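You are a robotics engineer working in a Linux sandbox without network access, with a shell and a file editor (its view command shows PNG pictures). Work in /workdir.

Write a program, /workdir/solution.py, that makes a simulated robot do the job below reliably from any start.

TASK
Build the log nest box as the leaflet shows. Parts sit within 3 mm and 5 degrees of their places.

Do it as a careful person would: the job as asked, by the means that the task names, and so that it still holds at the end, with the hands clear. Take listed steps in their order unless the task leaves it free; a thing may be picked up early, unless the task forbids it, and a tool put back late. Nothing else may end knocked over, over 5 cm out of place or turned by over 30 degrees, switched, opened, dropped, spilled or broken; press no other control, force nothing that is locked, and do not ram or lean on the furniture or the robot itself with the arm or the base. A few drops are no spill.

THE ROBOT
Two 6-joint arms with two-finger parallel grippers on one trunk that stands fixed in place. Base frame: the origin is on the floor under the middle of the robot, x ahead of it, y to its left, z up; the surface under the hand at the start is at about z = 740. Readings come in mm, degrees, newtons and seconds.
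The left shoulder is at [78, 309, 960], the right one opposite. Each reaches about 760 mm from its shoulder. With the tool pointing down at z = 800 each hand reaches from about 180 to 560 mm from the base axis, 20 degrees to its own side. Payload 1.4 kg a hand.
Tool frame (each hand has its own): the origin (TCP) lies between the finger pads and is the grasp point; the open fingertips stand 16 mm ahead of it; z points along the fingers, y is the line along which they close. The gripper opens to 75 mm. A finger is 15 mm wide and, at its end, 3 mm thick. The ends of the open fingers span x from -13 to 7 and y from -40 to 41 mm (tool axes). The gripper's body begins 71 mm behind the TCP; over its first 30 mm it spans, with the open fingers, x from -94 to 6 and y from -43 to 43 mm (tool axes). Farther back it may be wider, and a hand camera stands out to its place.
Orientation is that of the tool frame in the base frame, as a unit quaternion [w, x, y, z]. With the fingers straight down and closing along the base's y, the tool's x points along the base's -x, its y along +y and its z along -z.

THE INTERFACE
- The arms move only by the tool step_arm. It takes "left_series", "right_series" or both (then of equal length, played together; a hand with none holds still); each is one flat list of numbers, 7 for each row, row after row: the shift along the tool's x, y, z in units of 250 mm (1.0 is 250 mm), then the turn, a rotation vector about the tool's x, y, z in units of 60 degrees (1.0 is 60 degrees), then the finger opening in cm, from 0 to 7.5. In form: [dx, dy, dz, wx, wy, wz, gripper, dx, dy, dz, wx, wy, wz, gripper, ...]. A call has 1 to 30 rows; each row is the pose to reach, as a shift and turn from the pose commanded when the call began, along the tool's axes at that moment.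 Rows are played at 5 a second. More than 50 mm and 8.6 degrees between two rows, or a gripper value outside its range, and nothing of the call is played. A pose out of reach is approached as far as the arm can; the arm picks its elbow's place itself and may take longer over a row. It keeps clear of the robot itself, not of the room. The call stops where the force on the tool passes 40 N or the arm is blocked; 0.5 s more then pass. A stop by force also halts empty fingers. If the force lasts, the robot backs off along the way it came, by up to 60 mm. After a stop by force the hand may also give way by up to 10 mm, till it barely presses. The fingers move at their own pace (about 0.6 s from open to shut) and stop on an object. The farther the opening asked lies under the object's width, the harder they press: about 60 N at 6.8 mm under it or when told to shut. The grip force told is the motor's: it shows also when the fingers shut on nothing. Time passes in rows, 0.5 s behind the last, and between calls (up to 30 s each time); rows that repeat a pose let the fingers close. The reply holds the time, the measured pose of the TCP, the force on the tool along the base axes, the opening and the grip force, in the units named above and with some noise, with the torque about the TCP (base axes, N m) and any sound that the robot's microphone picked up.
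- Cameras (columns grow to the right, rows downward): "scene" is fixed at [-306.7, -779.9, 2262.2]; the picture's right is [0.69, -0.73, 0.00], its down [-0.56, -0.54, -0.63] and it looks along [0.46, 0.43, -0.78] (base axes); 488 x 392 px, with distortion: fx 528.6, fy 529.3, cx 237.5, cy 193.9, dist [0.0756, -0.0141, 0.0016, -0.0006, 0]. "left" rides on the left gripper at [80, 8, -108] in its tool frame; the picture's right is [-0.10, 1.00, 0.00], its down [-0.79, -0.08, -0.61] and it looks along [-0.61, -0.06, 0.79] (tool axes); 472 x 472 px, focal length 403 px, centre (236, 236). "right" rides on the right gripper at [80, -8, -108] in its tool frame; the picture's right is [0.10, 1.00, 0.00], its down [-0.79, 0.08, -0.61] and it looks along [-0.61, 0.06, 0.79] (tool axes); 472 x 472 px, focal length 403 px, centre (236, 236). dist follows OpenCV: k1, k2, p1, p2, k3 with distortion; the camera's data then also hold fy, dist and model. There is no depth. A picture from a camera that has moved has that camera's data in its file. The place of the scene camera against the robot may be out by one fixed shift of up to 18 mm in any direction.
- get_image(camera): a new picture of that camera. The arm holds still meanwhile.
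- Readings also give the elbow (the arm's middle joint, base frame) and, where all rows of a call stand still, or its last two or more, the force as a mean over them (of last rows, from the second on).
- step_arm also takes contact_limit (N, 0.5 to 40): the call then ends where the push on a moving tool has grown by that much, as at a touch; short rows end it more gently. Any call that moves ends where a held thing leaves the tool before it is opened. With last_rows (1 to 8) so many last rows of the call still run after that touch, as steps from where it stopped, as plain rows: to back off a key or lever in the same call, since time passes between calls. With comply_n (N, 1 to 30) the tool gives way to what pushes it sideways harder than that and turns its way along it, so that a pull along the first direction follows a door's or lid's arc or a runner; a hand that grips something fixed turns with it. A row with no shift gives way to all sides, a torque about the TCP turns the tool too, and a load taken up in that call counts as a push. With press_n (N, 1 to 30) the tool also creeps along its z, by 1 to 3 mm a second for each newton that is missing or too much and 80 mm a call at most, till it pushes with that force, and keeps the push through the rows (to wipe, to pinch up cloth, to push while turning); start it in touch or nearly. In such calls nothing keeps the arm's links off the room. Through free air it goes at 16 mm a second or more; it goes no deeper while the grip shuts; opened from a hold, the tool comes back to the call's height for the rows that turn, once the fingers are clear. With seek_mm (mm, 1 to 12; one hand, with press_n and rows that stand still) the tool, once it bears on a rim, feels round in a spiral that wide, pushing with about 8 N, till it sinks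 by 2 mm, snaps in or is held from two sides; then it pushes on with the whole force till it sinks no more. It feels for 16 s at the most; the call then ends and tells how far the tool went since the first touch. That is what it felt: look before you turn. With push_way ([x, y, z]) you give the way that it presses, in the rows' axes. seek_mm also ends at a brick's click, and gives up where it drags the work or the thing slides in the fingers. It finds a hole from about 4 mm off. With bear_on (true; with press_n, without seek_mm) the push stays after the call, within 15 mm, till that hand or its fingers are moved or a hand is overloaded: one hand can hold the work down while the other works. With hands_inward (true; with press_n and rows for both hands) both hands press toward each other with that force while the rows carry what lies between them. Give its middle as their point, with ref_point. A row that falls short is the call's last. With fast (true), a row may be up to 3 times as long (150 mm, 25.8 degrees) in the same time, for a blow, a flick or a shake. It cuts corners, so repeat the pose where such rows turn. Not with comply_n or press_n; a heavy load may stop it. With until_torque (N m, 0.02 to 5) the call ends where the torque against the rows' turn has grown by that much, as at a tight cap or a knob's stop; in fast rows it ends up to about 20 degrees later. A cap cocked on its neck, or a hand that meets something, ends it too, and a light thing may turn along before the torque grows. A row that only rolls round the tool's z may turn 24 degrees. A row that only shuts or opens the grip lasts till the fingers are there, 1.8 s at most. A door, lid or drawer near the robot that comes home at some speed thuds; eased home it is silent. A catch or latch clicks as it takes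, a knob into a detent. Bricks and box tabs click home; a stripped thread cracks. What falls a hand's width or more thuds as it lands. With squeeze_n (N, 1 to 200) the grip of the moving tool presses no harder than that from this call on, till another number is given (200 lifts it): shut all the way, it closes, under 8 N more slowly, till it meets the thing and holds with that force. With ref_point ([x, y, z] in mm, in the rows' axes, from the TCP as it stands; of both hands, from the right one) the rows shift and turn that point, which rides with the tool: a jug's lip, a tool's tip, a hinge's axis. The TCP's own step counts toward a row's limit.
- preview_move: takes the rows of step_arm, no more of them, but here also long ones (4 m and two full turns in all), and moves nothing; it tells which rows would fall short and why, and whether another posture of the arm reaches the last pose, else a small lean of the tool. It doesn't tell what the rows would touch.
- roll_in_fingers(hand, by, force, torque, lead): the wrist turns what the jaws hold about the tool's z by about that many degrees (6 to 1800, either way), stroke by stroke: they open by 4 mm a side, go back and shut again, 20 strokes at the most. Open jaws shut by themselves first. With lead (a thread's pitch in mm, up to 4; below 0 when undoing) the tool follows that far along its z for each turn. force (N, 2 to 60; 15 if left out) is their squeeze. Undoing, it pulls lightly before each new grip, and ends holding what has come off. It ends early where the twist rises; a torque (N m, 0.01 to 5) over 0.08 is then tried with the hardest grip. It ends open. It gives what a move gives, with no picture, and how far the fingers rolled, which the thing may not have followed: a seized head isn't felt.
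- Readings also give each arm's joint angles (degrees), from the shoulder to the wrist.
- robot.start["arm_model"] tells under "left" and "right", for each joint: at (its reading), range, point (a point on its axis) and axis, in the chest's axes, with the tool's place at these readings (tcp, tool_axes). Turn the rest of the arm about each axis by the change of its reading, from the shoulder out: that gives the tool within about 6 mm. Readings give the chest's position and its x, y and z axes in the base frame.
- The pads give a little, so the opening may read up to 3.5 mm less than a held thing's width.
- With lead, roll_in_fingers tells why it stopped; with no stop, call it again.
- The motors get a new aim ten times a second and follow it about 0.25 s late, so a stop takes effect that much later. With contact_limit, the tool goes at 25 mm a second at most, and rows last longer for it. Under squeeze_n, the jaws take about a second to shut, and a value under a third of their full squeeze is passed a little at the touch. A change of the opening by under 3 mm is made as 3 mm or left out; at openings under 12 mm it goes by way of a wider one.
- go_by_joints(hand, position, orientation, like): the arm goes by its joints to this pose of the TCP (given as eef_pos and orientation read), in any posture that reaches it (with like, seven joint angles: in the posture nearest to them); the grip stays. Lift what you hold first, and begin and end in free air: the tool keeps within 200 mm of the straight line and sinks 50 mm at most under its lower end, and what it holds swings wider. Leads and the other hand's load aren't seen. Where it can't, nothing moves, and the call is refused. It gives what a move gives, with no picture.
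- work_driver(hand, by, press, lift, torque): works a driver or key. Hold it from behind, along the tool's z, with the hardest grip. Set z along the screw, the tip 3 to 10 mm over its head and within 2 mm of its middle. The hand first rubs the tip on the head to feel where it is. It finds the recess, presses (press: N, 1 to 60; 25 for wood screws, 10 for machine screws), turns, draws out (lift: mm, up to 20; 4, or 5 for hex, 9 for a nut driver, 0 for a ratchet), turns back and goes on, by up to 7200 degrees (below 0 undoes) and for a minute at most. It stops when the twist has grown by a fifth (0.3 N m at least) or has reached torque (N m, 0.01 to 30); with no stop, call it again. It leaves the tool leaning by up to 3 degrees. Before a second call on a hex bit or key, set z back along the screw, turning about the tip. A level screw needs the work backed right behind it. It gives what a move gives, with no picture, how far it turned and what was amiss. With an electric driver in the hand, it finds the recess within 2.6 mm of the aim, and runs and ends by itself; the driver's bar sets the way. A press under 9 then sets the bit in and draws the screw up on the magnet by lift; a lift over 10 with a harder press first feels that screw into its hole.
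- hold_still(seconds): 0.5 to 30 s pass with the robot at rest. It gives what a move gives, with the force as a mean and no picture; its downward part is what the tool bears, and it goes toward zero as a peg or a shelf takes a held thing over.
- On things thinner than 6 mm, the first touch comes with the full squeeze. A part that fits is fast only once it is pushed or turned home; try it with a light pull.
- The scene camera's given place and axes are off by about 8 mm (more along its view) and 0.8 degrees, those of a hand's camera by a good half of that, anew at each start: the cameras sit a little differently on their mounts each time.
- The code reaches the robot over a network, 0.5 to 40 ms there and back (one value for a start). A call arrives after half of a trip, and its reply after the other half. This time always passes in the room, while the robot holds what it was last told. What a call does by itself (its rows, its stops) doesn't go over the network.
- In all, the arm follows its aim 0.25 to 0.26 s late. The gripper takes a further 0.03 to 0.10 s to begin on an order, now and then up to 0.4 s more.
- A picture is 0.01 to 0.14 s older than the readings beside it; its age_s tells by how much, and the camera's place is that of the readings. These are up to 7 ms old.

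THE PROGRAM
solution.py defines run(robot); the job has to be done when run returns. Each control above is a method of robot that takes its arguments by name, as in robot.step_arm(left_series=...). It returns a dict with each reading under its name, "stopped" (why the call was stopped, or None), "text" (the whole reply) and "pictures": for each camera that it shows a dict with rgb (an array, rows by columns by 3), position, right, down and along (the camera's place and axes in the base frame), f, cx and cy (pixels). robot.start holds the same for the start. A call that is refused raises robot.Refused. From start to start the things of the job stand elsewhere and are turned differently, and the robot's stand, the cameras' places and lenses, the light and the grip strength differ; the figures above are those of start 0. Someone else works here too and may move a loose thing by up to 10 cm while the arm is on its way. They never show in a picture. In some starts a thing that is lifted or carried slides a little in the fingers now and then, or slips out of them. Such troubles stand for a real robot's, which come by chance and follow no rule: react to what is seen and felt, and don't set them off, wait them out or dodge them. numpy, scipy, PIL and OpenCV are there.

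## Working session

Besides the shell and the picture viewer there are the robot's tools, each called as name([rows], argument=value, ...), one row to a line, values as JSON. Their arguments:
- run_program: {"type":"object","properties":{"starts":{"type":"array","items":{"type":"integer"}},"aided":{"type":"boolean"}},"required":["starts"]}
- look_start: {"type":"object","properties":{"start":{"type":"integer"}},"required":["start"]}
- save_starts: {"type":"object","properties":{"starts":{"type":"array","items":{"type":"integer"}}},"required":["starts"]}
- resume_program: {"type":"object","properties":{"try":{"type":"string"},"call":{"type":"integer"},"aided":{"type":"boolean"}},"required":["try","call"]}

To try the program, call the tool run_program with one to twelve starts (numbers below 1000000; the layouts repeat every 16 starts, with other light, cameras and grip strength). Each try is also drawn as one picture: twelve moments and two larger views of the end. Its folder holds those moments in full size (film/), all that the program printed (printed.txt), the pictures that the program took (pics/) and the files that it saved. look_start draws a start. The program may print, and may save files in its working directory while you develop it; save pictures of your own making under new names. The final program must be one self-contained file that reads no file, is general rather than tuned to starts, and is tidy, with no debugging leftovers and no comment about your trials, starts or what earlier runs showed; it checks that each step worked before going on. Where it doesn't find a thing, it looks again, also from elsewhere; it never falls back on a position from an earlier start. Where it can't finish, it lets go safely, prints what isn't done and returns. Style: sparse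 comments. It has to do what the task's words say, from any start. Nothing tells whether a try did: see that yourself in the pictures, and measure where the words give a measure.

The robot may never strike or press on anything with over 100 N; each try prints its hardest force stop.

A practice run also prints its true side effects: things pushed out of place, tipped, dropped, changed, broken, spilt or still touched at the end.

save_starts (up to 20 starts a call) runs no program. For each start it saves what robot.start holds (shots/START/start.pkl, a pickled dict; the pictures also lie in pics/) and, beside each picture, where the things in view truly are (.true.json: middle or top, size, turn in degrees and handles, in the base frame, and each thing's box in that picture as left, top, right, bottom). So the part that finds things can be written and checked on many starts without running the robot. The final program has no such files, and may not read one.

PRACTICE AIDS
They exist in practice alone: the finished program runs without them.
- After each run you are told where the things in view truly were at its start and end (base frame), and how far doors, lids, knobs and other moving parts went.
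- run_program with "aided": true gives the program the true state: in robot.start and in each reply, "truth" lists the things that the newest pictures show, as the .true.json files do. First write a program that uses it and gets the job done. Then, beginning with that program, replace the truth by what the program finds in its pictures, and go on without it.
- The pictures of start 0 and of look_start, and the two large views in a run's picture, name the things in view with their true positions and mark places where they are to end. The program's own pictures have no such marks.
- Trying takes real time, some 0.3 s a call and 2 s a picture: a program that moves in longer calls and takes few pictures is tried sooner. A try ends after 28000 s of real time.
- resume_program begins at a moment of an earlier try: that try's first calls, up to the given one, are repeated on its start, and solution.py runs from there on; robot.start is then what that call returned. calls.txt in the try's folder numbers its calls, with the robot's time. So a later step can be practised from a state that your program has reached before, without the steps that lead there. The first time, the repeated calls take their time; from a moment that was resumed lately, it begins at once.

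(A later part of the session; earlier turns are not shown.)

View /workdir/v/a.png

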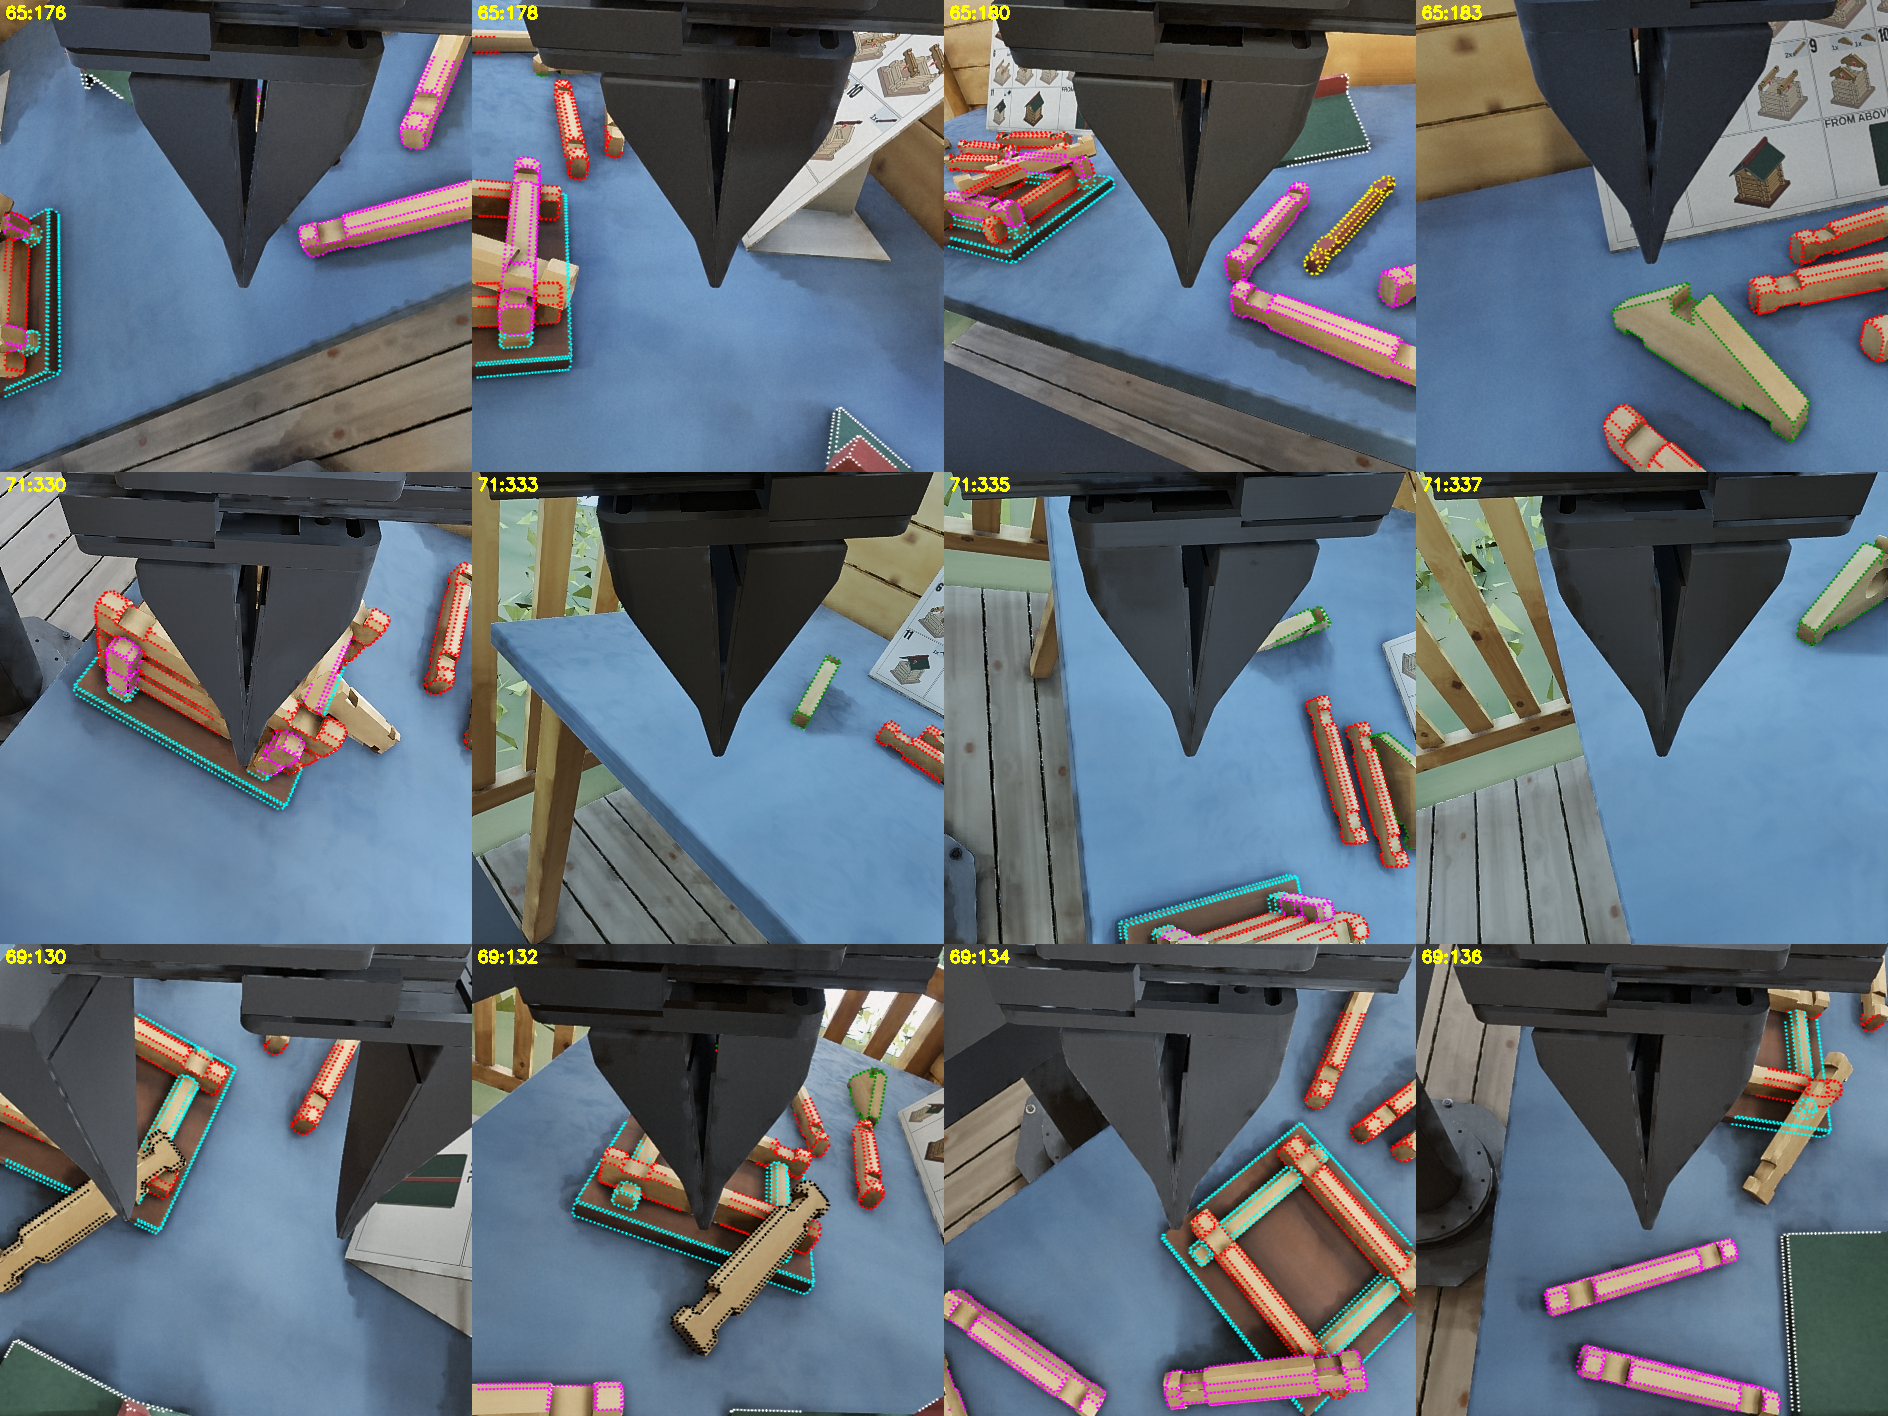

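```bash
cd /workdir && wc -l src/*.py && cat src/f_task.py
```

```text
   247 src/a_geom.py
   349 src/b_view.py
   487 src/c_world.py
   176 src/d_hand.py
   317 src/e_plan.py
   783 src/f_task.py
  2359 total
# ---------------------------------------------------------------- the job

NOTCHES = {"long": LONG_NOTCH, "short": SHORT_NOTCH, "gable": SHORT_NOTCH, "ridge": LONG_NOTCH, "roof": LONG_NOTCH}
IN_HAND = np.diag([2.5, 0.4, 2.5, 1.2, 2.5, 0.7]) ** 2
IN_SEAT = np.diag([0.9, 0.9, 0.4, 1.2, 0.25, 0.6]) ** 2
SLIP = np.diag([5, 0.3, 4, 1, 5, 0.7]) ** 2
TUMBLE = np.diag([4, 4, 6, 6, 3, 2.0]) ** 2
OUTWARD_CREEP = 0.6  # pressing down, the soft arms push a log away from the robot
ON_SIDE = adjoint(turn("x", 90))
SITE_SURROUND = Shape([(OTHER, box((-125, 125), (-130, 130), (0, 100)))])


class GiveUp(Exception):
    """The job cannot be finished."""


class Builder:
    def __init__(self, robot):
        self.robot, self.world = robot, World()
        self.hands = [Hand(robot, name, self.world) for name in SIDE]
        self.hands[0].other, self.hands[1].other = self.hands[::-1]
        self.planner, self.seats, self.eyes = Planner(self.world, self.hands), [], []
        self.floor, self.dropped = None, None

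    # ---- getting about

    def travel(self, hand, q, grip=None, exact=False):
        if not hand.other.parked and not hand.other.held:
            self.park(hand.other)
        path, pace = self.planner.route(hand, q), 0.8 if hand.held else 1.0
        if exact:
            hand.settle(path, grip, pace)
        else:
            hand.play(path + [q], grip, pace)
        if hand.adrift or np.abs(hand.joints - q).max() > (1.6 if exact else 3):
            note('resync', hand.adrift, hand.joints - q)  #D
            hand.jump(q)
            if exact:
                hand.settle([q])

    def park(self, hand):
        hand.play(self.planner.route(hand, hand.home))
        if hand.adrift or not hand.parked:
            hand.jump(hand.home)

    def recover(self, hand):
        """After a stop the commanded pose is unknown: rise into free air and set it anew."""
        for _ in range(3):
            try:
                hand.play(self.planner.raised(hand, hand.joints, min(hand.pose[2, 3] + 60, 1000)))
                hand.jump(np.clip(hand.joints, JOINT_MIN + 3, JOINT_MAX - 3))
                return
            except (Stopped, self.robot.Refused):
                continue

    # ---- finding the parts

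    def prepare(self):
        for hand in sorted(self.hands, key=lambda h: -h.side * h.reading[1, 3]):
            hand.jump(hand.home)
        for hand in self.hands:
            shots = [(self.robot.start["pictures"][hand.name], self.robot.start[hand.name + "_gripper_width"])]
            self.travel(hand, inverse(hand.side, polar(hand.side, -15, 280, 1000)))
            shots.append((hand.snap(), hand.opening))
            hand.camera.calibrate([(View(picture, hand.camera, opening), opening) for picture, opening in shots])
            hand.look(shots[1][0])
            for bearing, radius, pitch in ((-42, 350, 3), (-15, 395, 8), (10, 300, 0)):
                self.travel(hand, inverse(hand.side, polar(hand.side, bearing, radius, 990, pitch)), 0)
                hand.look()

    def lookouts(self, hand):
        """Many safe poses to look from, as joints and as poses: off the railing, the leaflet, the parts and a busy hand."""
        world = self.world
        bearing, radius, height, *angles = RNG.uniform((-70, 150, 880, -115, -35, -45), (55, 660, 1040, 115, 35, 35), (14000, 6)).T
        bearing *= hand.side
        angles[0] += bearing
        places = np.c_[radius * np.cos(bearing * RAD), radius * np.sin(bearing * RAD), height] + axis_of(hand.side) * [1, 1, 0]
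        tools = poses_of(Rotation.from_euler("ZXY", np.transpose(angles), degrees=True), places) @ DOWN
        q = inverse(hand.side, tools)
        fine = (joint_room(q) > 3) & (places[:, 0] > 190) & (places[:, 1] * hand.side > -110) & clear_of_trunk(hand.side, tools)
        q, tools = q[fine][:1500], (hand.pose @ inv(hand.reading) @ tools[fine])[:1500]
        corners = swept(tools, HAND_CORNERS)
        widest = (corners[..., 1] * hand.side).max(1) * hand.side
        safe = (np.abs(widest) < 530) | (world.inland[world.cell_of(np.c_[np.full(len(widest), 450), widest])] > 10)
        safe &= world.clear_of_leaflet(corners, 30) & (corners[..., 2].min(1) > TABLE + 115)
        for part in world.parts:
            top = apply(part.pose, part.shape.corners)[:, 2].max()
            safe &= ((norm(corners[..., :2] - part.middle[:2]) > 170) | (corners[..., 2] > top + 35)).all(1)
        if hand.other.held:
            inmost = (apply(hand.other.pose, HAND_CORNERS)[:, 1] * hand.side).max()
            safe &= (corners[..., 1] * hand.side).min(1) > inmost + 55
        return q[safe], tools[safe]

    def look_at(self, targets, cells=(), hands=None):
        """Take the view that shows most of some (part, worth) targets, best from the side, and of points on the table.

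        Gives the hand that looked, if any, and the share of each target that was in view.
        """
        best = (0.03, None, None, None, np.zeros(len(targets)))
        for hand in hands or self.hands:
            qs, tools = self.lookouts(hand)
            if not len(qs):
                continue
            eyes, view = tools @ hand.camera.mount, hand.view
            backs, ease = np.linalg.inv(eyes), 1 / (1 + np.abs(qs - hand.joints).max(1) / 200 + 0.3 * hand.parked)
            hidden = {grip: grow(hand.camera.hidden(view, grip), 10) for grip in (0, 75)}
            for eye in self.eyes[-5:]:
                ease *= np.clip(norm(eyes[:, :3, 3] - eye) / 120, 0.4, 1)

            def shown(points, grip):
                points = swept(backs, points)
                uv = view.pixels(points)
                inside = (np.abs(uv - view.middle) < 215).all(-1) & (points[..., 2] > 100) & (points[..., 2] < 450)
                return inside & ~view.lookup(hidden[grip], uv)

            for grip in hidden:
                score, shares = 0.02 * shown(np.reshape(cells, (-1, 3)), grip).sum(1), np.zeros((len(targets), len(qs)))
                for k, (part, worth) in enumerate(targets):
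                    shares[k] = shown(apply(part.pose, part.shape.skin[::9] * [1.15, 1, 1]), grip).mean(1)
                    towards = eyes[:, :3, 3] - part.middle
                    side_on = np.minimum(np.abs(towards @ part.pose[:3, 1]) / norm(towards), 0.5 if part.parent is None else 1)
                    score = score + shares[k] ** 8 * worth * (0.3 + side_on) * np.minimum(330 / norm(towards), 1.3)
                i = (score * ease).argmax()
                if score[i] * ease[i] > best[0]:
                    best = (score[i] * ease[i], hand, qs[i], grip, shares[:, i])
        _, hand, q, grip, shares = best
        if hand:
            self.travel(hand, q, grip)
            hand.look()
            self.eyes.append(hand.view.eye[:3, 3])
        return hand, shares

    def search(self, looks, enough=lambda: False):
        """Look about until all parts are known, or enough of them."""
        world = self.world
        for _ in range(looks):
            if not world.missing() or enough():
                return
            leads = world.open_leads(3.5)
            unseen = (world.searched < 1) & grow(world.inland > 0, 3) & (world.leaflet < 20) & ~world.footprints(self.planner.obstacles())
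            cells = world.cells[::3, ::3][unseen[::3, ::3]]
            note('search', world.missing(), len(leads), 'leads', len(cells), 'cells')  #D
            if not self.inspect(leads, np.c_[cells, np.full(len(cells), TABLE)]):
                world.searched[:], world.leads, world.upset = 0, [], True

    def inspect(self, leads, cells, least=0):
        """Look at some leads and points of the table, and count the look for each lead in view."""
        tried = [p.tries for p in leads]
        hand, shares = self.look_at([(p, (1.5 + p.likely) / (1 + p.tries)) for p in leads], cells)
        for lead, tries, share in zip(leads, tried, shares):
            for p in self.world.leads:
                p.tries = tries + max(share ** 3, least) if norm(p.middle - lead.middle) < 30 else p.tries
        return hand

    def is_holed(self, gable):
        for _ in range(4):
            if gable.hole[1] < 0.6 and gable.hole[0] < 0.1 and gable in self.world.loose():
                self.look_at([(gable, 1)])
        note('hole', gable.middle, gable.hole)  #D
        return gable.hole[0] > 0.15 * gable.hole[1]

    # ---- taking and setting down

    def approach(self, plan):
        """Bring the open fingers round a part; False if it is no longer there."""
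        hand, part = plan.hand, plan.part
        built, back = isinstance(part.parent, Part), BACK_OFF[part.kind]

        def away():
            return shift(z=back) @ part.pose @ plan.tool if built else part.pose @ plan.tool @ shift(z=-back)

        planned = part.pose
        part.shunned.append((hand, plan.tool))
        for attempt in range(3):
            q = hand.solve(away())
            if joint_room(q) < -3:
                return False
            self.travel(hand, q, plan.opening, exact=True)
            hand.look()
            if part not in self.world.parts or norm(part.pose[:3, 3] - planned[:3, 3]) > 15:
                part.shunned = []
                return False
            miss = to_twist(inv(hand.pose) @ away())
            note('approach', part.kind, 'miss', miss, 'seen', part.seen, 'q %.2f %.2f' % (part.quality, hand.view.quality))  #D
            if hand.view.quality > 0.5 and norm(miss[:3]) < 5 and norm(miss[3:]) < 2.5:
                break
        if norm(miss[:2]) > 12:
            return False
        others = self.planner.obstacles(part) + [(p.shape, p.pose) for p in self.world.open_leads(3.5)]
        way = swept(between(away(), part.pose @ plan.tool, 18), hand_points(plan.opening))
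        if part.parent is None and clearance(way, others) < -self.planner.daring:
            note('! in the way', clearance(way, others))  #D
            self.search(3)
            return False
        hand.glide(part.pose @ plan.tool, 9)
        miss = to_twist(inv(hand.pose) @ part.pose @ plan.tool)
        note('at grasp', miss)  #D
        if norm(miss[:3]) > (6 if plan.tilt else 3) and not hand.adrift:
            if plan.tilt:
                hand.glide(part.pose @ plan.tool)
            else:
                hand.play(hand.dither(hand.solve(part.pose @ plan.tool, hand.joints), 1.7, 5))
            miss = to_twist(inv(hand.pose) @ part.pose @ plan.tool)
            note('at grasp', miss)  #D
        if norm(miss[:3]) > (10 if plan.tilt else 7):
            hand.glide(away())
            return False
        return True

    def pinch(self, plan, force=200):
        hand = plan.hand
        if abs(plan.tilt) > 10:  # bearing down and shutting by steps, the lower finger stays at the part's foot
            if plan.part.kind not in ("gable", "roof"):
                hand.glide(shift(z=-0.45 * abs(plan.tilt)) @ hand.pose, 6)
            for opening in np.arange(plan.opening - 5, plan.width, -5):
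                hand.fingers(opening)
        hand.fingers(0, squeeze_n=force)
        note('pinch width', hand.opening, 'tilt', plan.tilt, 'pitch %.0f' % (np.arcsin(abs(plan.tool[0, 2])) / RAD))  #D
        return abs(hand.opening - plan.width + 0.5) < 2.5 or (plan.tilt != 0 and -6 < hand.opening - plan.width < 12)

    def let_go(self, hand, opening, rise, along_fingers=False):
        hand.fingers(opening)
        hand.held = None
        hand.glide(hand.pose @ shift(z=-rise) if along_fingers else shift(z=rise) @ hand.pose, 14)

    def pick(self, plan):
        hand, part, world = plan.hand, plan.part, self.world
        part.tries += 1
        if not self.approach(plan):
            return False
        built = isinstance(part.parent, Part)
        if not self.pinch(plan):
            world.loosen(part, flat_spread(part.local, 6, 4))
            self.let_go(hand, plan.opening, BACK_OFF[part.kind], not built)
            hand.look()
            return False
        if part.seat:
            part.seat.part, part.seat = None, None
        self.grasped(plan)
        hand.glide(shift(z=HOVER[part.kind]) @ hand.pose if built else shift(z=10) @ hand.pose @ shift(z=-38), 14)
        before = part.local  #D
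        hand.look()
        note('in hand', to_twist(inv(before) @ part.local), 'seen', part.seen, 'q %.2f' % part.quality, 'w', hand.opening)  #D
        return self.still_holds(hand)

    def grasped(self, plan):
        """Note that a part is in the hand, centred and turned flat between the pads."""
        hand, part = plan.hand, plan.part
        m, width, across = inv(hand.pose) @ part.pose, part.grasps.width, 2 if part.roll == 90 else 1
        middle = apply(inv(m), np.array([0, 0, 8.0]))
        middle[across] = part.shape.centre[across]
        middle, axis = apply(m, middle), np.cross(m[:3, across], [0, np.sign(m[1, across]), 0])
        angle = np.arcsin(norm(axis)) / RAD
        left = np.clip((hand.opening - width + 0.3) / 0.27, 0, angle) if hand.opening > width + 1 else 0
        square = from_twist(np.r_[0, 0, 0, axis / (norm(axis) + 1e-9) * (angle - left)])
        axes = ON_SIDE if part.roll == 90 else np.eye(6)
        spread = IN_HAND + np.diag([0, 0, 0, plan.tilt / 4, 0, 0]) ** 2
        self.world.put(part, hand, shift(*middle * [1, 0, 1]) @ square @ shift(*-middle) @ m, axes @ spread @ axes.T, axes @ SLIP @ axes.T)
        hand.held, part.shunned, part.handy, self.planner.daring = part, [], False, 0

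    def still_holds(self, hand):
        if hand.held and hand.opening < 9:
            note('DROPPED', hand.held.kind, hand.held.middle)  #D
            self.world.lose(hand.held)
            self.dropped, hand.held = (hand.held, hand.held.pose), None
        return hand.held is not None

    def carry(self, hand, goal):
        """Bring the held part to a pose and look; False if it was lost on the way."""
        q = hand.solve(goal @ inv(hand.held.local))
        if joint_room(q) < -3:
            return False
        self.travel(hand, q, exact=True)
        if self.still_holds(hand):
            self.world.loosen(hand.held, np.diag([0.7, 0.05, 0.7, 0.1, 0.7, 0.1]) ** 2)
            hand.look()
        return self.still_holds(hand)

    def set_down(self, hand, wish=None, keep_out=()):
        """Put the held part on a free place of the table, if possible as wished."""
        part, world = hand.held, self.world
        for _ in range(3):
            place, lean = self.planner.place_for(hand, wish, keep_out)
            if place is None or not self.carry(hand, shift(z=30) @ place @ lean):
                return False
            if self.planner.room_round(part, [place])[0] > 5:
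                break
            note('! place taken')  #D
        hand.glide(shift(z=-1.5) @ place @ lean @ inv(part.local), 7)
        at = part.laid(part.pose)
        world.put(part, None, at, flat_spread(at, 3, 2))
< truncated lines 300-501 >
...ot be set down")

    # ---- seating a part

    def target(self, seat, follow=0.7):
        """The seat's pose on the floor, moved by a share of the way to where its supports really are."""
        if self.floor not in self.world.parts:
            raise Stopped("the floor has been moved")
        local = seat.local
        if len(seat.below) == 2 and all(s.part for s in seat.below):
            notch = []
            for s in seat.below:
                crossing = apply(inv(s.local), local[:3, 3]) * [1, 0, 0] + [0, 0, 21]
                if s.part.local[:3, 0] @ s.local[:3, 0] < 0:
                    crossing[0] *= -1
                notch.append(apply(inv(local) @ s.part.local, crossing))
            a, b = sorted(notch, key=lambda n: n[0])
            middle, skew = np.clip((a + b) / 2 * follow, -3.5, 3.5), (b[1] - a[1]) / (b[0] - a[0]) / RAD
            local = local @ shift(*middle[:2]) @ turn("z", np.clip(max(follow, 0) * skew, -1, 1))
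        return shift(x=min(follow, 0) * OUTWARD_CREEP) @ self.floor.pose @ local

    def misfit(self, part, goal):
        """How far the part's two notches are from their places, along the goal's axes."""
        notches = box((-NOTCHES[part.kind], NOTCHES[part.kind]), (0,), (5,))
        return apply(inv(goal) @ part.pose, notches) - notches

    def off_seat(self, part, seat):
        """The part's offset from its seat as a share of what is allowed."""
        goal = self.floor.pose @ seat.local
        goal = goal if goal[:3, 0] @ part.pose[:3, 0] > 0 else goal @ HALF_TURN
        roll = np.arctan2(*(inv(goal) @ part.pose)[2, 1:3]) / RAD
        note('sits?', seat.name, self.misfit(part, goal).ravel(), 'roll %.1f q %.2f' % (roll, part.quality), part.seen)  #D
        return max((np.abs(self.misfit(part, goal)) / [2.2 if part.kind == "roof" else 2.8, 2.8, 3.2]).max(), abs(roll) / 5)

    def descend(self, hand, joints_for, top, wiggle):
        """Lower the held part. The wrist circles, so that the notches find each other; last, their play is used to plumb the wall."""
        circling = np.linspace(top - 8.5, 2.5, top - 4 if wiggle else 5)
        steps = [(h, 0.7) for h in (top - 3, top - 6, *circling)]
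        if wiggle:
            steps += [(2, -1), (1.5, -2.5), (1, -2.5), (1, -2.5), (0, -2.5), (-1.5, -2.5), (-3, -2), (-3, -1)]
        else:
            steps += [(h, 0.6) for h in (1, -5, -7, -7)]
        path = np.array(hand.leading([joints_for(*step) for step in steps], 0.02))
        radius = np.r_[0, 0, np.linspace(0.5, 1, len(circling)), 0.45, 0.2] * wiggle
        phase = np.arange(len(radius)) * 72 * RAD
        path[:len(radius), 3:5] += np.c_[np.cos(phase) / 240, np.sin(phase) / 166] * radius[:, None] / RAD
        hand.play(path)

    def shaken(self, seat, share=1.0):
        """Work at a seat moves the layers just under it within their play, and may move the floor."""
        self.world.loosen(self.floor, flat_spread(self.floor.local, 0.5 * share, 0.25 * share))
        for k, other in enumerate(self.seats):
            if other.part:
                size = share * 0.6 ** max(self.seats.index(seat) // 2 - k // 2, 1)
                self.world.loosen(other.part, flat_spread(other.part.local, 1.1 * size, 0.5 * size))

    def seat_part(self, plan, seat):
        hand, part, world, floor = plan.hand, plan.part, self.world, self.floor
        flip = np.eye(4) if plan.goal[:3, 0] @ self.target(seat)[:3, 0] > 0 else HALF_TURN
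        roof, top, watcher = part.kind == "roof", HOVER[part.kind] - 17, None

        def goal(follow=0.7):
            return self.target(seat, follow) @ flip

        def joints_for(height, follow=0.7):
            return hand.solve(shift(z=height) @ goal(follow) @ inv(part.local), hand.joints)

        def misfit_seen():
            for camera in filter(None, (hand, watcher)):
                camera.look()
            return self.misfit(part, goal())

        def report(tag):  #D
            note(tag, self.misfit(part, goal()).ravel(), 'roll %.1f' % to_twist(inv(goal()) @ part.pose)[3], 'q %.2f/%.2f' % (hand.view.quality, part.quality), part.seen, watcher and 'W %.2f' % watcher.view.quality)  #D

        if not self.carry(hand, shift(z=HOVER[part.kind]) @ goal()):
            return False
        report('hover')  #D
        for attempt in range(5):
            if not watcher and (roof or attempt >= 2):
                watcher = self.look_at([(part, 1), (self.seats[7].part or floor, 0.5)], hands=[hand.other])[0]
            for _ in range(4):
                if joint_room(joints_for(top)) < -3:
                    return False
                hand.settle([joints_for(top)])
                miss = misfit_seen() - [0, 0, top]
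                if not self.still_holds(hand) or part.quality < 0.35:
                    return False
                report('above')  #D
                if (np.abs(miss) < [2 if roof else 2.5, 2.5, 5]).all():
                    break
            self.descend(hand, joints_for, top, 0 if roof else 4.5 + attempt / 2)
            report('felt')  #D
            self.shaken(seat)
            world.loosen(part, np.diag([0.2, 0.05, 0.2, 0.1, 0.3, 0.1]) ** 2)
            miss = misfit_seen()
            report('down')  #D
            home = miss[:, 2].max() < 3 and np.abs(miss[:, 0]).max() < (1.6 if roof else 4)
            if home or attempt == 4 or not self.still_holds(hand):
                break
            hand.glide(shift(z=top) @ goal() @ inv(part.local), 7)
        if not hand.held:
            return False
        if home and not roof:
            world.put(part, floor, inv(floor.pose) @ goal(1), IN_SEAT, TUMBLE)
        else:
            world.put(part, floor, inv(floor.pose) @ part.pose, TUMBLE / 9, TUMBLE)
        seat.part, part.seat, seat.misses = part, seat, seat.misses + 1
        self.let_go(hand, plan.width + 13, 50)
        self.shaken(seat, 0.5)
        misfit_seen()
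        report('released')  #D
        return self.confirm(seat, doubt=not home)

    def confirm(self, seat, doubt):
        """Make sure that a part sits in its seat, in doubt from more sides; else strike it off."""
        part, world = seat.part, self.world
        part.play = TUMBLE
        for looks in range(4):
            clear = part.seen > 30 and part.quality > 0.5
            if not doubt and clear and self.off_seat(part, seat) < (0.8 if looks == 0 else 1):
                part.play = None
                return True
            if looks == 3 or (looks == 2 and clear):
                break
            doubt = False
            world.loosen(part, IN_SEAT)
            self.look_at([(part, 1)])
        note('! not seated', seat.name, clear)  #D
        self.strike_off(seat)
        if part.quality < 0.35:
            world.lose(part)
        return False

    def strike_off(self, seat):
        """A seat counts as empty, and so do those that rest on it."""
        if seat.part:
            seat.part.seat, seat.part = None, None
        for other in self.seats:
            if seat in other.below and other.part:
                self.strike_off(other)

    def candidates(self, seat):
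        parts = [p for p in self.world.loose(seat.kind) if seat.holed is None or self.is_holed(p) == seat.holed]
        return [p for p in parts if p in self.world.parts]

    def above(self, seat, part=None):
        """What a hand must keep clear of at a seat: not the parts right under its fingers."""
        under = [s.part for s in self.seats if s.part and norm(s.local[:2, 3] - seat.local[:2, 3]) < 5]
        return self.planner.obstacles(part, self.floor, *under)

    def work_on(self, seat):
        """One step toward filling a seat: seat a part, or move one so that it can be done."""
        world, planner, site = self.world, self.planner, self.floor.pose
        surround, goal = [(SITE_SURROUND, site)], self.target(seat)
        strays = [p for p in world.parts if p.propped and (p.tries < 3 or norm(p.middle - site[:3, 3]) < 200)]
        parts = [p for p in strays if len(strays) == 1 and p.parent and p.kind == seat.kind and seat.attempts % 3]
        if strays and not parts:
            top = max(strays, key=lambda p: p.middle[2])
            if self.clear_away(top, self.wish_for(top, site), surround) is not None or seat.attempts < 6:
                return
        if not parts:
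            self.search(15, lambda: self.candidates(seat))
            parts = self.candidates(seat)
        if not parts:
            return self.uncover(surround) if seat.attempts > 2 else None
        parts.sort(key=lambda p: norm(p.middle - site[:3, 3]) + 70 * p.tries)
        for part in world.loose():
            if part.roll and (part.tries < 2 or part in parts and all(p.roll for p in parts)):
                part.tries += 0.5
                if self.stand_up(part, site, surround) is not None:
                    return
        plans = [None if p.roll else planner.transfer(p, goal, self.above(seat, p)) for p in parts]
        if plans[0] is None and any(plans) and norm(parts[0].middle - site[:3, 3]) < 250 and parts[0].tries < 2:
            if self.relocate(parts[0], self.wish_for(parts[0], site, seat), surround) is not None:
                return
        if any(plans):
            plan = min(filter(None, plans), key=lambda p: p.cost + norm(p.part.middle - site[:3, 3]) / 70 + p.part.tries)
            note('---', seat.name, 'plans', sum(map(bool, plans)), (plan.hand.name, plan.part.middle, round(plan.cost, 1)))  #D
            return self.pick(plan) and self.seat_part(plan, seat)
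        note('---', seat.name, 'plans 0')  #D
        wanted = sorted(parts, key=lambda p: p.middle[0] + 50 * p.tries)
        if any(planner.seating_grasps(hand, seat.kind, goal, self.above(seat, parts[0]), 6).any() for hand in self.hands):
            for part in wanted:
                if self.fetch(part, self.wish_for(part, site, seat), surround) is not None:
                    return
            spot = wanted[0].middle
        else:
            spot = goal[:3, 3]
        for part in sorted(world.loose(), key=lambda p: norm(p.middle - spot)):
            part.shunned = []
            if part is not self.floor and norm(part.middle - spot) < 260 and self.relocate(part, None, surround + [(SITE_SURROUND, shift(*spot[:2], TABLE))]) is not None:
                return
        planner.daring = min(planner.daring + 2, 8)

    def clear_away(self, part, wish, keep_out):
        """Lay a propped part on the table, and find out anew which way up it is."""
        self.look_at([(part, 1)])
        if part in self.world.parts and part.quality > 0.35:
            done = self.relocate(part, wish, keep_out)
            self.planner.daring = min(self.planner.daring + 2 * (done is None), 8)
            if not done:
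                part.tries += done is None
                return done
        if part in self.world.parts:
            self.world.lose(part)
        self.search(5, lambda: part.kind not in self.world.missing())
        return True

    def uncover(self, keep_out):
        """Move the part that lies nearest to something that cannot be made out, which it may hide or prop up."""
        pairs = [(p.shape.distance(apply(inv(p.pose) @ lead.pose, lead.shape.skin)).min(), k)
                 for k, p in enumerate(self.world.loose()) for lead in self.world.leads if p is not self.floor]
        if pairs and min(pairs)[0] < 40:
            part = self.world.loose()[min(pairs)[1]]
            self.relocate(part, self.wish_for(part, self.floor.pose), keep_out + [(SITE_SURROUND, shift(*part.middle[:2], TABLE))])

    def look_ahead(self):
        """Move a late part that the walls would shut off, while it can still be reached."""
        site = self.floor.pose
        for part in self.world.loose("ridge") + self.world.loose("gable"):
            if not part.handy and not part.roll and part.tries < 3 and norm(part.middle - site[:3, 3]) < 330 and part in self.world.parts:
                if not self.wish_for(part, site, alone=True).holds(part.pose):
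                    if self.relocate(part, self.wish_for(part, site), [(SITE_SURROUND, site)]) is None:
                        continue
                part.handy = part.tries == 0

    def build(self):
        self.prepare()
        checkpoint(self)  #D
        self.carry_on()

    def carry_on(self):
        for _ in range(150):
            checkpoint(self)  #D
            if self.floor not in self.world.parts:
                self.set_up_site()
                continue
            seat = next((s for s in self.seats if s.part is None), None)
            if seat is None:
                return
            seat.attempts += 1
            if seat.attempts > 12:
                raise GiveUp(f"the {seat.name} could not be seated")
            if seat.attempts == 1:
                self.guarded(self.look_ahead)
            elif seat.misses > 1:
                seat.misses = 0
                if not all(self.guarded(self.confirm, s, True) for s in seat.below):
                    continue
            self.empty_hands()
            self.guarded(self.work_on, seat)
            self.empty_hands()
            if self.dropped:
                self.guarded(self.find_dropped, seat)
            if self.seats[-1].part:
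                self.guarded(self.confirm, self.seats[-1], True)

    def find_dropped(self, seat):
        """A part that fell just over its seat may lie in it or near; else it is sought on the table."""
        (part, at), self.dropped, goal = self.dropped, None, self.target(seat)
        if part.kind == seat.kind and not seat.part and norm((at - goal)[:2, 3]) < 15 and not part.roll:
            goal = goal if goal[:3, 0] @ at[:3, 0] > 0 else goal @ HALF_TURN
            self.world.put(part, self.floor, inv(self.floor.pose) @ goal, TUMBLE / 4, TUMBLE)
            seat.part, part.seat = part, seat
            self.confirm(seat, True)
        self.search(10, lambda: part.kind not in self.world.missing())

    def withdraw(self):
        """Let go of anything held, as low as can be done, and take the hands away."""
        for hand in self.hands:
            if hand.held and not self.guarded(self.set_down, hand) and hand.held:
                lowest = apply(hand.held.pose, hand.held.shape.corners)[:, 2].min()
                self.guarded(lambda: hand.play(hand.line(shift(z=TABLE - lowest) @ hand.pose), contact_limit=10))
                self.guarded(self.let_go, hand, 60, 50)
        for hand in self.hands:
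            for _ in range(2):
                if not hand.parked:
                    self.guarded(self.park, hand)


def run(robot):
    builder = Builder(robot)
    try:
        builder.build()
    except Exception as reason:
        note('GiveUp:', reason, '' if isinstance(reason, GiveUp) else _tb.format_exc())  #D
        print(f"Stopped: {reason}.")
    builder.withdraw()
    left = [seat.name for seat in builder.seats or make_seats(1) if seat.part is None]
    print("Not done: " + ", ".join(left) + "." if left else "The nest box is built.")
```

```bash
cd /workdir && sed -n 298,503p src/f_task.py
```

```text
    def relocate(self, part, wish, keep_out):
        """Move a part to a free place on the table, with the hand that can best meet the wish."""
        lifts = part.grasps.lifts
        plans = [p for hand in self.hands for p in itertools.islice(self.planner.takes(hand, part, allowed=lifts), 0, 9, 3)]
        options = []
        for aim in (wish, None) if plans else ():
            places = self.planner.parking(part, [(p.hand, p.carrying) for p in plans], aim, keep_out)
            options = options or [(plan.cost + place[0], k) for k, (plan, place) in enumerate(zip(plans, places)) if place]
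        note('relocate', part.kind, part.middle, options and (plans[min(options)[1]].hand.name, plans[min(options)[1]].tilt, round(min(options)[0], 1)))  #D
        if not options:
            return None
        plan = plans[min(options)[1]]
        return self.pick(plan) and self.set_down(plan.hand, wish, keep_out)

    def fetch(self, part, wish, keep_out):
        """Relocate a part, or else draw it nearer. Like these, it gives None if there is no way."""
        done = self.relocate(part, wish, keep_out)
        if done is None and part.parent is None:
            part.shunned = part.shunned[-2:]
            return self.draw_near(part)
        return done

    def stand_up(self, part, site, keep_out):
        """Roll a fallen part back by a quarter turn: one hand lifts it and passes it to the other."""
        planner = self.planner
        grasps = {hand: planner.giving_grasps(hand, part) for hand in self.hands}
        plans = [next(planner.takes(hand, part, allowed=grasps[hand]), None) for hand in self.hands]
        note('stand up', part.kind, part.roll, part.middle, [g.sum() for g in grasps.values()], [p and round(p.cost, 1) for p in plans])  #D
        if not any(plans):
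            return self.fetch(part, Wish(planner, part, grasps, planner.obstacles(part)), keep_out)
        plan = min(filter(None, plans), key=lambda p: p.cost)
        return self.pick(plan) and self.hand_over(plan.hand) and self.set_down(plan.hand.other, self.wish_for(part, site), keep_out)

    def hand_over(self, giver):
        part, taker = giver.held, giver.other
        meetings = (self.planner.meeting(giver, part, inv(part.local), margin) for margin in (9, 7.5, 6))
        plan, twin = next(filter(None, meetings), (None, None))
        note('hand over', plan and (plan.goal[:3, 3], heading(plan.goal), plan.tool[:3, 3], twin[2, 2]))  #D
        if not plan or not self.carry(giver, plan.goal):
            return False
        if not self.approach(plan):
            return False
        if not self.pinch(plan):
            self.let_go(taker, plan.opening, BACK_OFF[part.kind], True)
            return False
        opening, part.roll, part.local = min(part.grasps.width + 14, 75), part.roll - 90, part.local @ twin
        self.grasped(plan)
        self.let_go(giver, opening, BACK_OFF[part.kind], True)
        taker.look()
        note('handed', part.local[:3, 3], 'q %.2f' % part.quality, 'w', taker.opening)  #D
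        return self.still_holds(taker)

    def slide(self, plan):
        """Pinch or hook a part and draw it over the table to the plan's goal."""
        hand, part, world, hooked = plan.hand, plan.part, self.world, plan.opening == 0
        if not self.approach(plan):
            return False
        if hooked or self.pinch(plan, 14 if plan.tilt else 200):
            hold = inv(part.pose) @ shift(z=-5 if hooked else 1.5) @ hand.pose
            path = [hand.solve(m @ hold) for m in between(part.pose, plan.goal, 14)]
            hand.play(hand.leading(list(itertools.takewhile(lambda q: joint_room(q) > -3, path))))
            at = part.laid(hand.pose @ inv(hold))
            world.put(part, None, at, flat_spread(at, 7 + 5 * hooked, 5 + 2 * hooked))
            part.shunned = []
            if hooked and len(ROLLS[part.kind]) > 1:  # it may have rolled over
                world.lose(part)
        self.let_go(hand, plan.opening, BACK_OFF[part.kind], not hooked)
        hand.look()
        note('slid', part.kind, part in self.world.parts, part.middle, heading(part.pose), 'goal', plan.goal[:2, 3], heading(plan.goal), plan.tilt)  #D
        return True

    def slide_plan(self, part, goal):
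        plans, grasps, bodies = [], part.grasps, self.planner.obstacles(part)
        pull, across = (goal - part.pose)[:3, 3], np.cross([0, 0, 1], part.pose[:3, 0])
        fitting = (grasps.opening > 0) | (np.sign((part.pose @ grasps.tool)[:, :3, 2] @ across) * (pull @ across) < -0.9 * norm(pull))
        for hand in self.hands:
            for plan in self.planner.takes(hand, part, allowed=fitting & self.planner.reaches(hand, goal @ grasps.tool, 5)):
                way = [m @ plan.tool for m in between(part.pose, goal, 30)]
                if min(joint_room(hand.solve(m)) for m in way) > 2 and clearance(swept(way, hand_points(plan.opening)), bodies) > 6:
                    plan.goal = goal
                    plans.append(plan)
                    break
        return min(plans, key=lambda p: p.cost, default=None)

    def draw_near(self, part):
        """Slide a part that is too far off to be lifted toward the nearer arm."""
        inward = min(((axis_of(side) - part.middle) * [1, 1, 0] for side in SIDE.values()), key=norm)
        for distance, swerve in itertools.product((190, 140, 90, 45), (0, 20, -20, 45, -45)):
            goal = shift(*apply(turn("z", swerve), inward) * distance / norm(inward)) @ part.pose
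            if (norm(inward) - distance > (370 if part.kind in ("roof", "gable") else 430) and not self.in_the_way(part, goal, 12, 40) and
                    self.world.inland[self.world.cell_of(apply(goal, part.shape.corners))].min() > 25):
                plan = self.slide_plan(part, goal)
                if plan:
                    return self.slide(plan)

    # ---- the building site

    def seats_for(self, site):
        """The entrance faces the robot."""
        return make_seats(1 if site[:2, 1] @ [-1, 0.1] > 0 else -1)

    def strain(self, site):
        """How awkward the hardest seats are to reach with the floor at a pose."""
        total = 0
        for seat in self.seats_for(site)[-8:]:
            grasps, hand = GRASPS[seat.kind, 0], self.hands[seat.kind in ("short", "roof")]
            tools = site @ seat.local @ grasps.tool[grasps.level]
            for room in (14, 28):
                fine = self.planner.reaches(hand, tools, room) & self.planner.reaches(hand, shift(z=45) @ tools, room - 4)
                total += grasps.cost[grasps.level][fine].min(initial=30 if room < 20 else 2)
        return total

    def in_the_way(self, part, goal, margin, end_margin):
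        way = between(part.pose, goal, 25)
        return [p for p in self.world.loose() + self.world.open_leads(5.5) if p is not part and (
            clearance(apply(p.pose, p.shape.skin), [(part.shape, m) for m in way]) < margin or
            clearance(apply(p.pose, p.shape.skin), [(part.shape, goal)]) < end_margin)]

    def choose_site(self, floor):
        yaw, sites = heading(floor.pose), [floor.pose]
        sites += [on_table(x, y, yaw - wrap(yaw, 90)) for x in range(340, 480, 15) for y in range(-60, 61, 20)]
        costs = []
        for site in sites:
            inside = self.world.inland[self.world.cell_of(apply(site, floor.shape.corners))].min()
            costs.append(0.5 * self.strain(site) + max(0, 28 - inside) + (site is not sites[0]) * 0.7 + abs(site[0, 3] - 405) / 40 +
                         sum(0.5 + 6 * (p.kind == "roof") for p in self.in_the_way(floor, site, 8, 22)) +
                         sum(p.kind == "roof" for p in self.in_the_way(floor, site, 0, 60)))
        note('site', sites[int(np.argmin(costs))][:2, 3], min(costs), 'now', costs[0], floor.middle)  #D
        return sites[int(np.argmin(costs))]

    def wish_for(self, part, site, seat=None, alone=False):
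        """That a hand can take a part straight to its seat, once the seats before that are filled."""
        if part.roll:
            return None
        seats = self.seats or self.seats_for(site)
        seat = seat or [s for s in seats if s.kind == part.kind][-2:][int(part.kind == "gable" and part.hole[0] > 0.15 * part.hole[1])]
        built = [(SHAPES[s.kind], site @ s.local) for s in seats[:seats.index(seat)]]
        at_seat = [body for body, s in zip(built, seats) if norm(s.local[:2, 3] - seat.local[:2, 3]) > 5]
        loose = [(p.shape, p.pose) for p in self.world.loose() if p is not part and p.kind != "floor" and not alone]
        grasps = {hand: self.planner.seating_grasps(hand, part.kind, site @ seat.local, at_seat, 8) for hand in self.hands}
        return Wish(self.planner, part, grasps, [(SHAPES["floor"], site), *built, *loose])

    def set_up_site(self):
        """Bring the floor to where both arms can build on it, clearing its way first."""
        floor, self.seats = None, []
        for attempt in range(30):
            self.empty_hands()
            self.guarded(self.search, 16 if attempt == 0 else 2)
            self.guarded(self.search, 40, lambda: self.world.loose("floor"))
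            if not self.world.loose("floor"):
                raise GiveUp("the floor was not found")
            if floor not in self.world.parts or attempt == 9:
                floor = self.floor = self.world.loose("floor")[0]
                site = self.choose_site(floor)
            miss = to_twist(inv(site) @ floor.pose)
            if norm(miss[:3]) < 15 and abs(miss[5]) < 6:
                break
            way = [(floor.shape, m) for m in between(floor.pose, site, 30)] + [(SITE_SURROUND, site)]
            blockers = sorted(self.in_the_way(floor, site, 8, 22), key=lambda p: (p.tries, p.middle[0]))
            plan = None if blockers else self.slide_plan(floor, site)
            if blockers and blockers[0] in self.world.leads:
                self.guarded(self.inspect, blockers[:1], (), 1)
            elif blockers:
                blockers[0].tries += 1
                if self.guarded(self.relocate, blockers[0], self.wish_for(blockers[0], site), way) is None:
                    self.planner.daring = np.clip(2 * blockers[0].tries - 2, self.planner.daring, 8)
            elif plan:
                self.guarded(self.slide, plan)
            else:
                halfway = between(floor.pose, site, 35)
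                plan = next(filter(None, (self.slide_plan(floor, m) for m in halfway[-2::-1])), None)
                if plan is None:
                    raise GiveUp("the floor is out of reach")
                self.guarded(self.slide, plan)
        self.seats = self.seats_for(floor.pose)

    def guarded(self, action, *arguments):
        """Run one action; after a stop, get back to a safe state."""
        try:
            return action(*arguments)
        except (Stopped, self.robot.Refused, ValueError) as reason:
            note('STOPPED', reason, _tb.format_exc() if isinstance(reason, ValueError) else '')  #D
            for hand in self.hands:
                if not self.still_holds(hand):
                    hand.grip = min(hand.opening + 14, 75) if hand.grip == 0 else hand.grip
                if hand.adrift:
                    self.recover(hand)
            return False

    def empty_hands(self):
        for hand in self.hands:
            for _ in range(3):
                if hand.held:
                    self.guarded(self.set_down, hand, None, [(SITE_SURROUND, p.pose) for p in self.world.loose("floor")])
            if hand.held:
                raise GiveUp("a part could not be set down")

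    # ---- seating a part

    def target(self, seat, follow=0.7):
        """The seat's pose on the floor, moved by a share of the way to where its supports really are."""
        if self.floor not in self.world.parts:
            raise Stopped("the floor has been moved")
        local = seat.local
        if len(seat.below) == 2 and all(s.part for s in seat.below):
            notch = []
```

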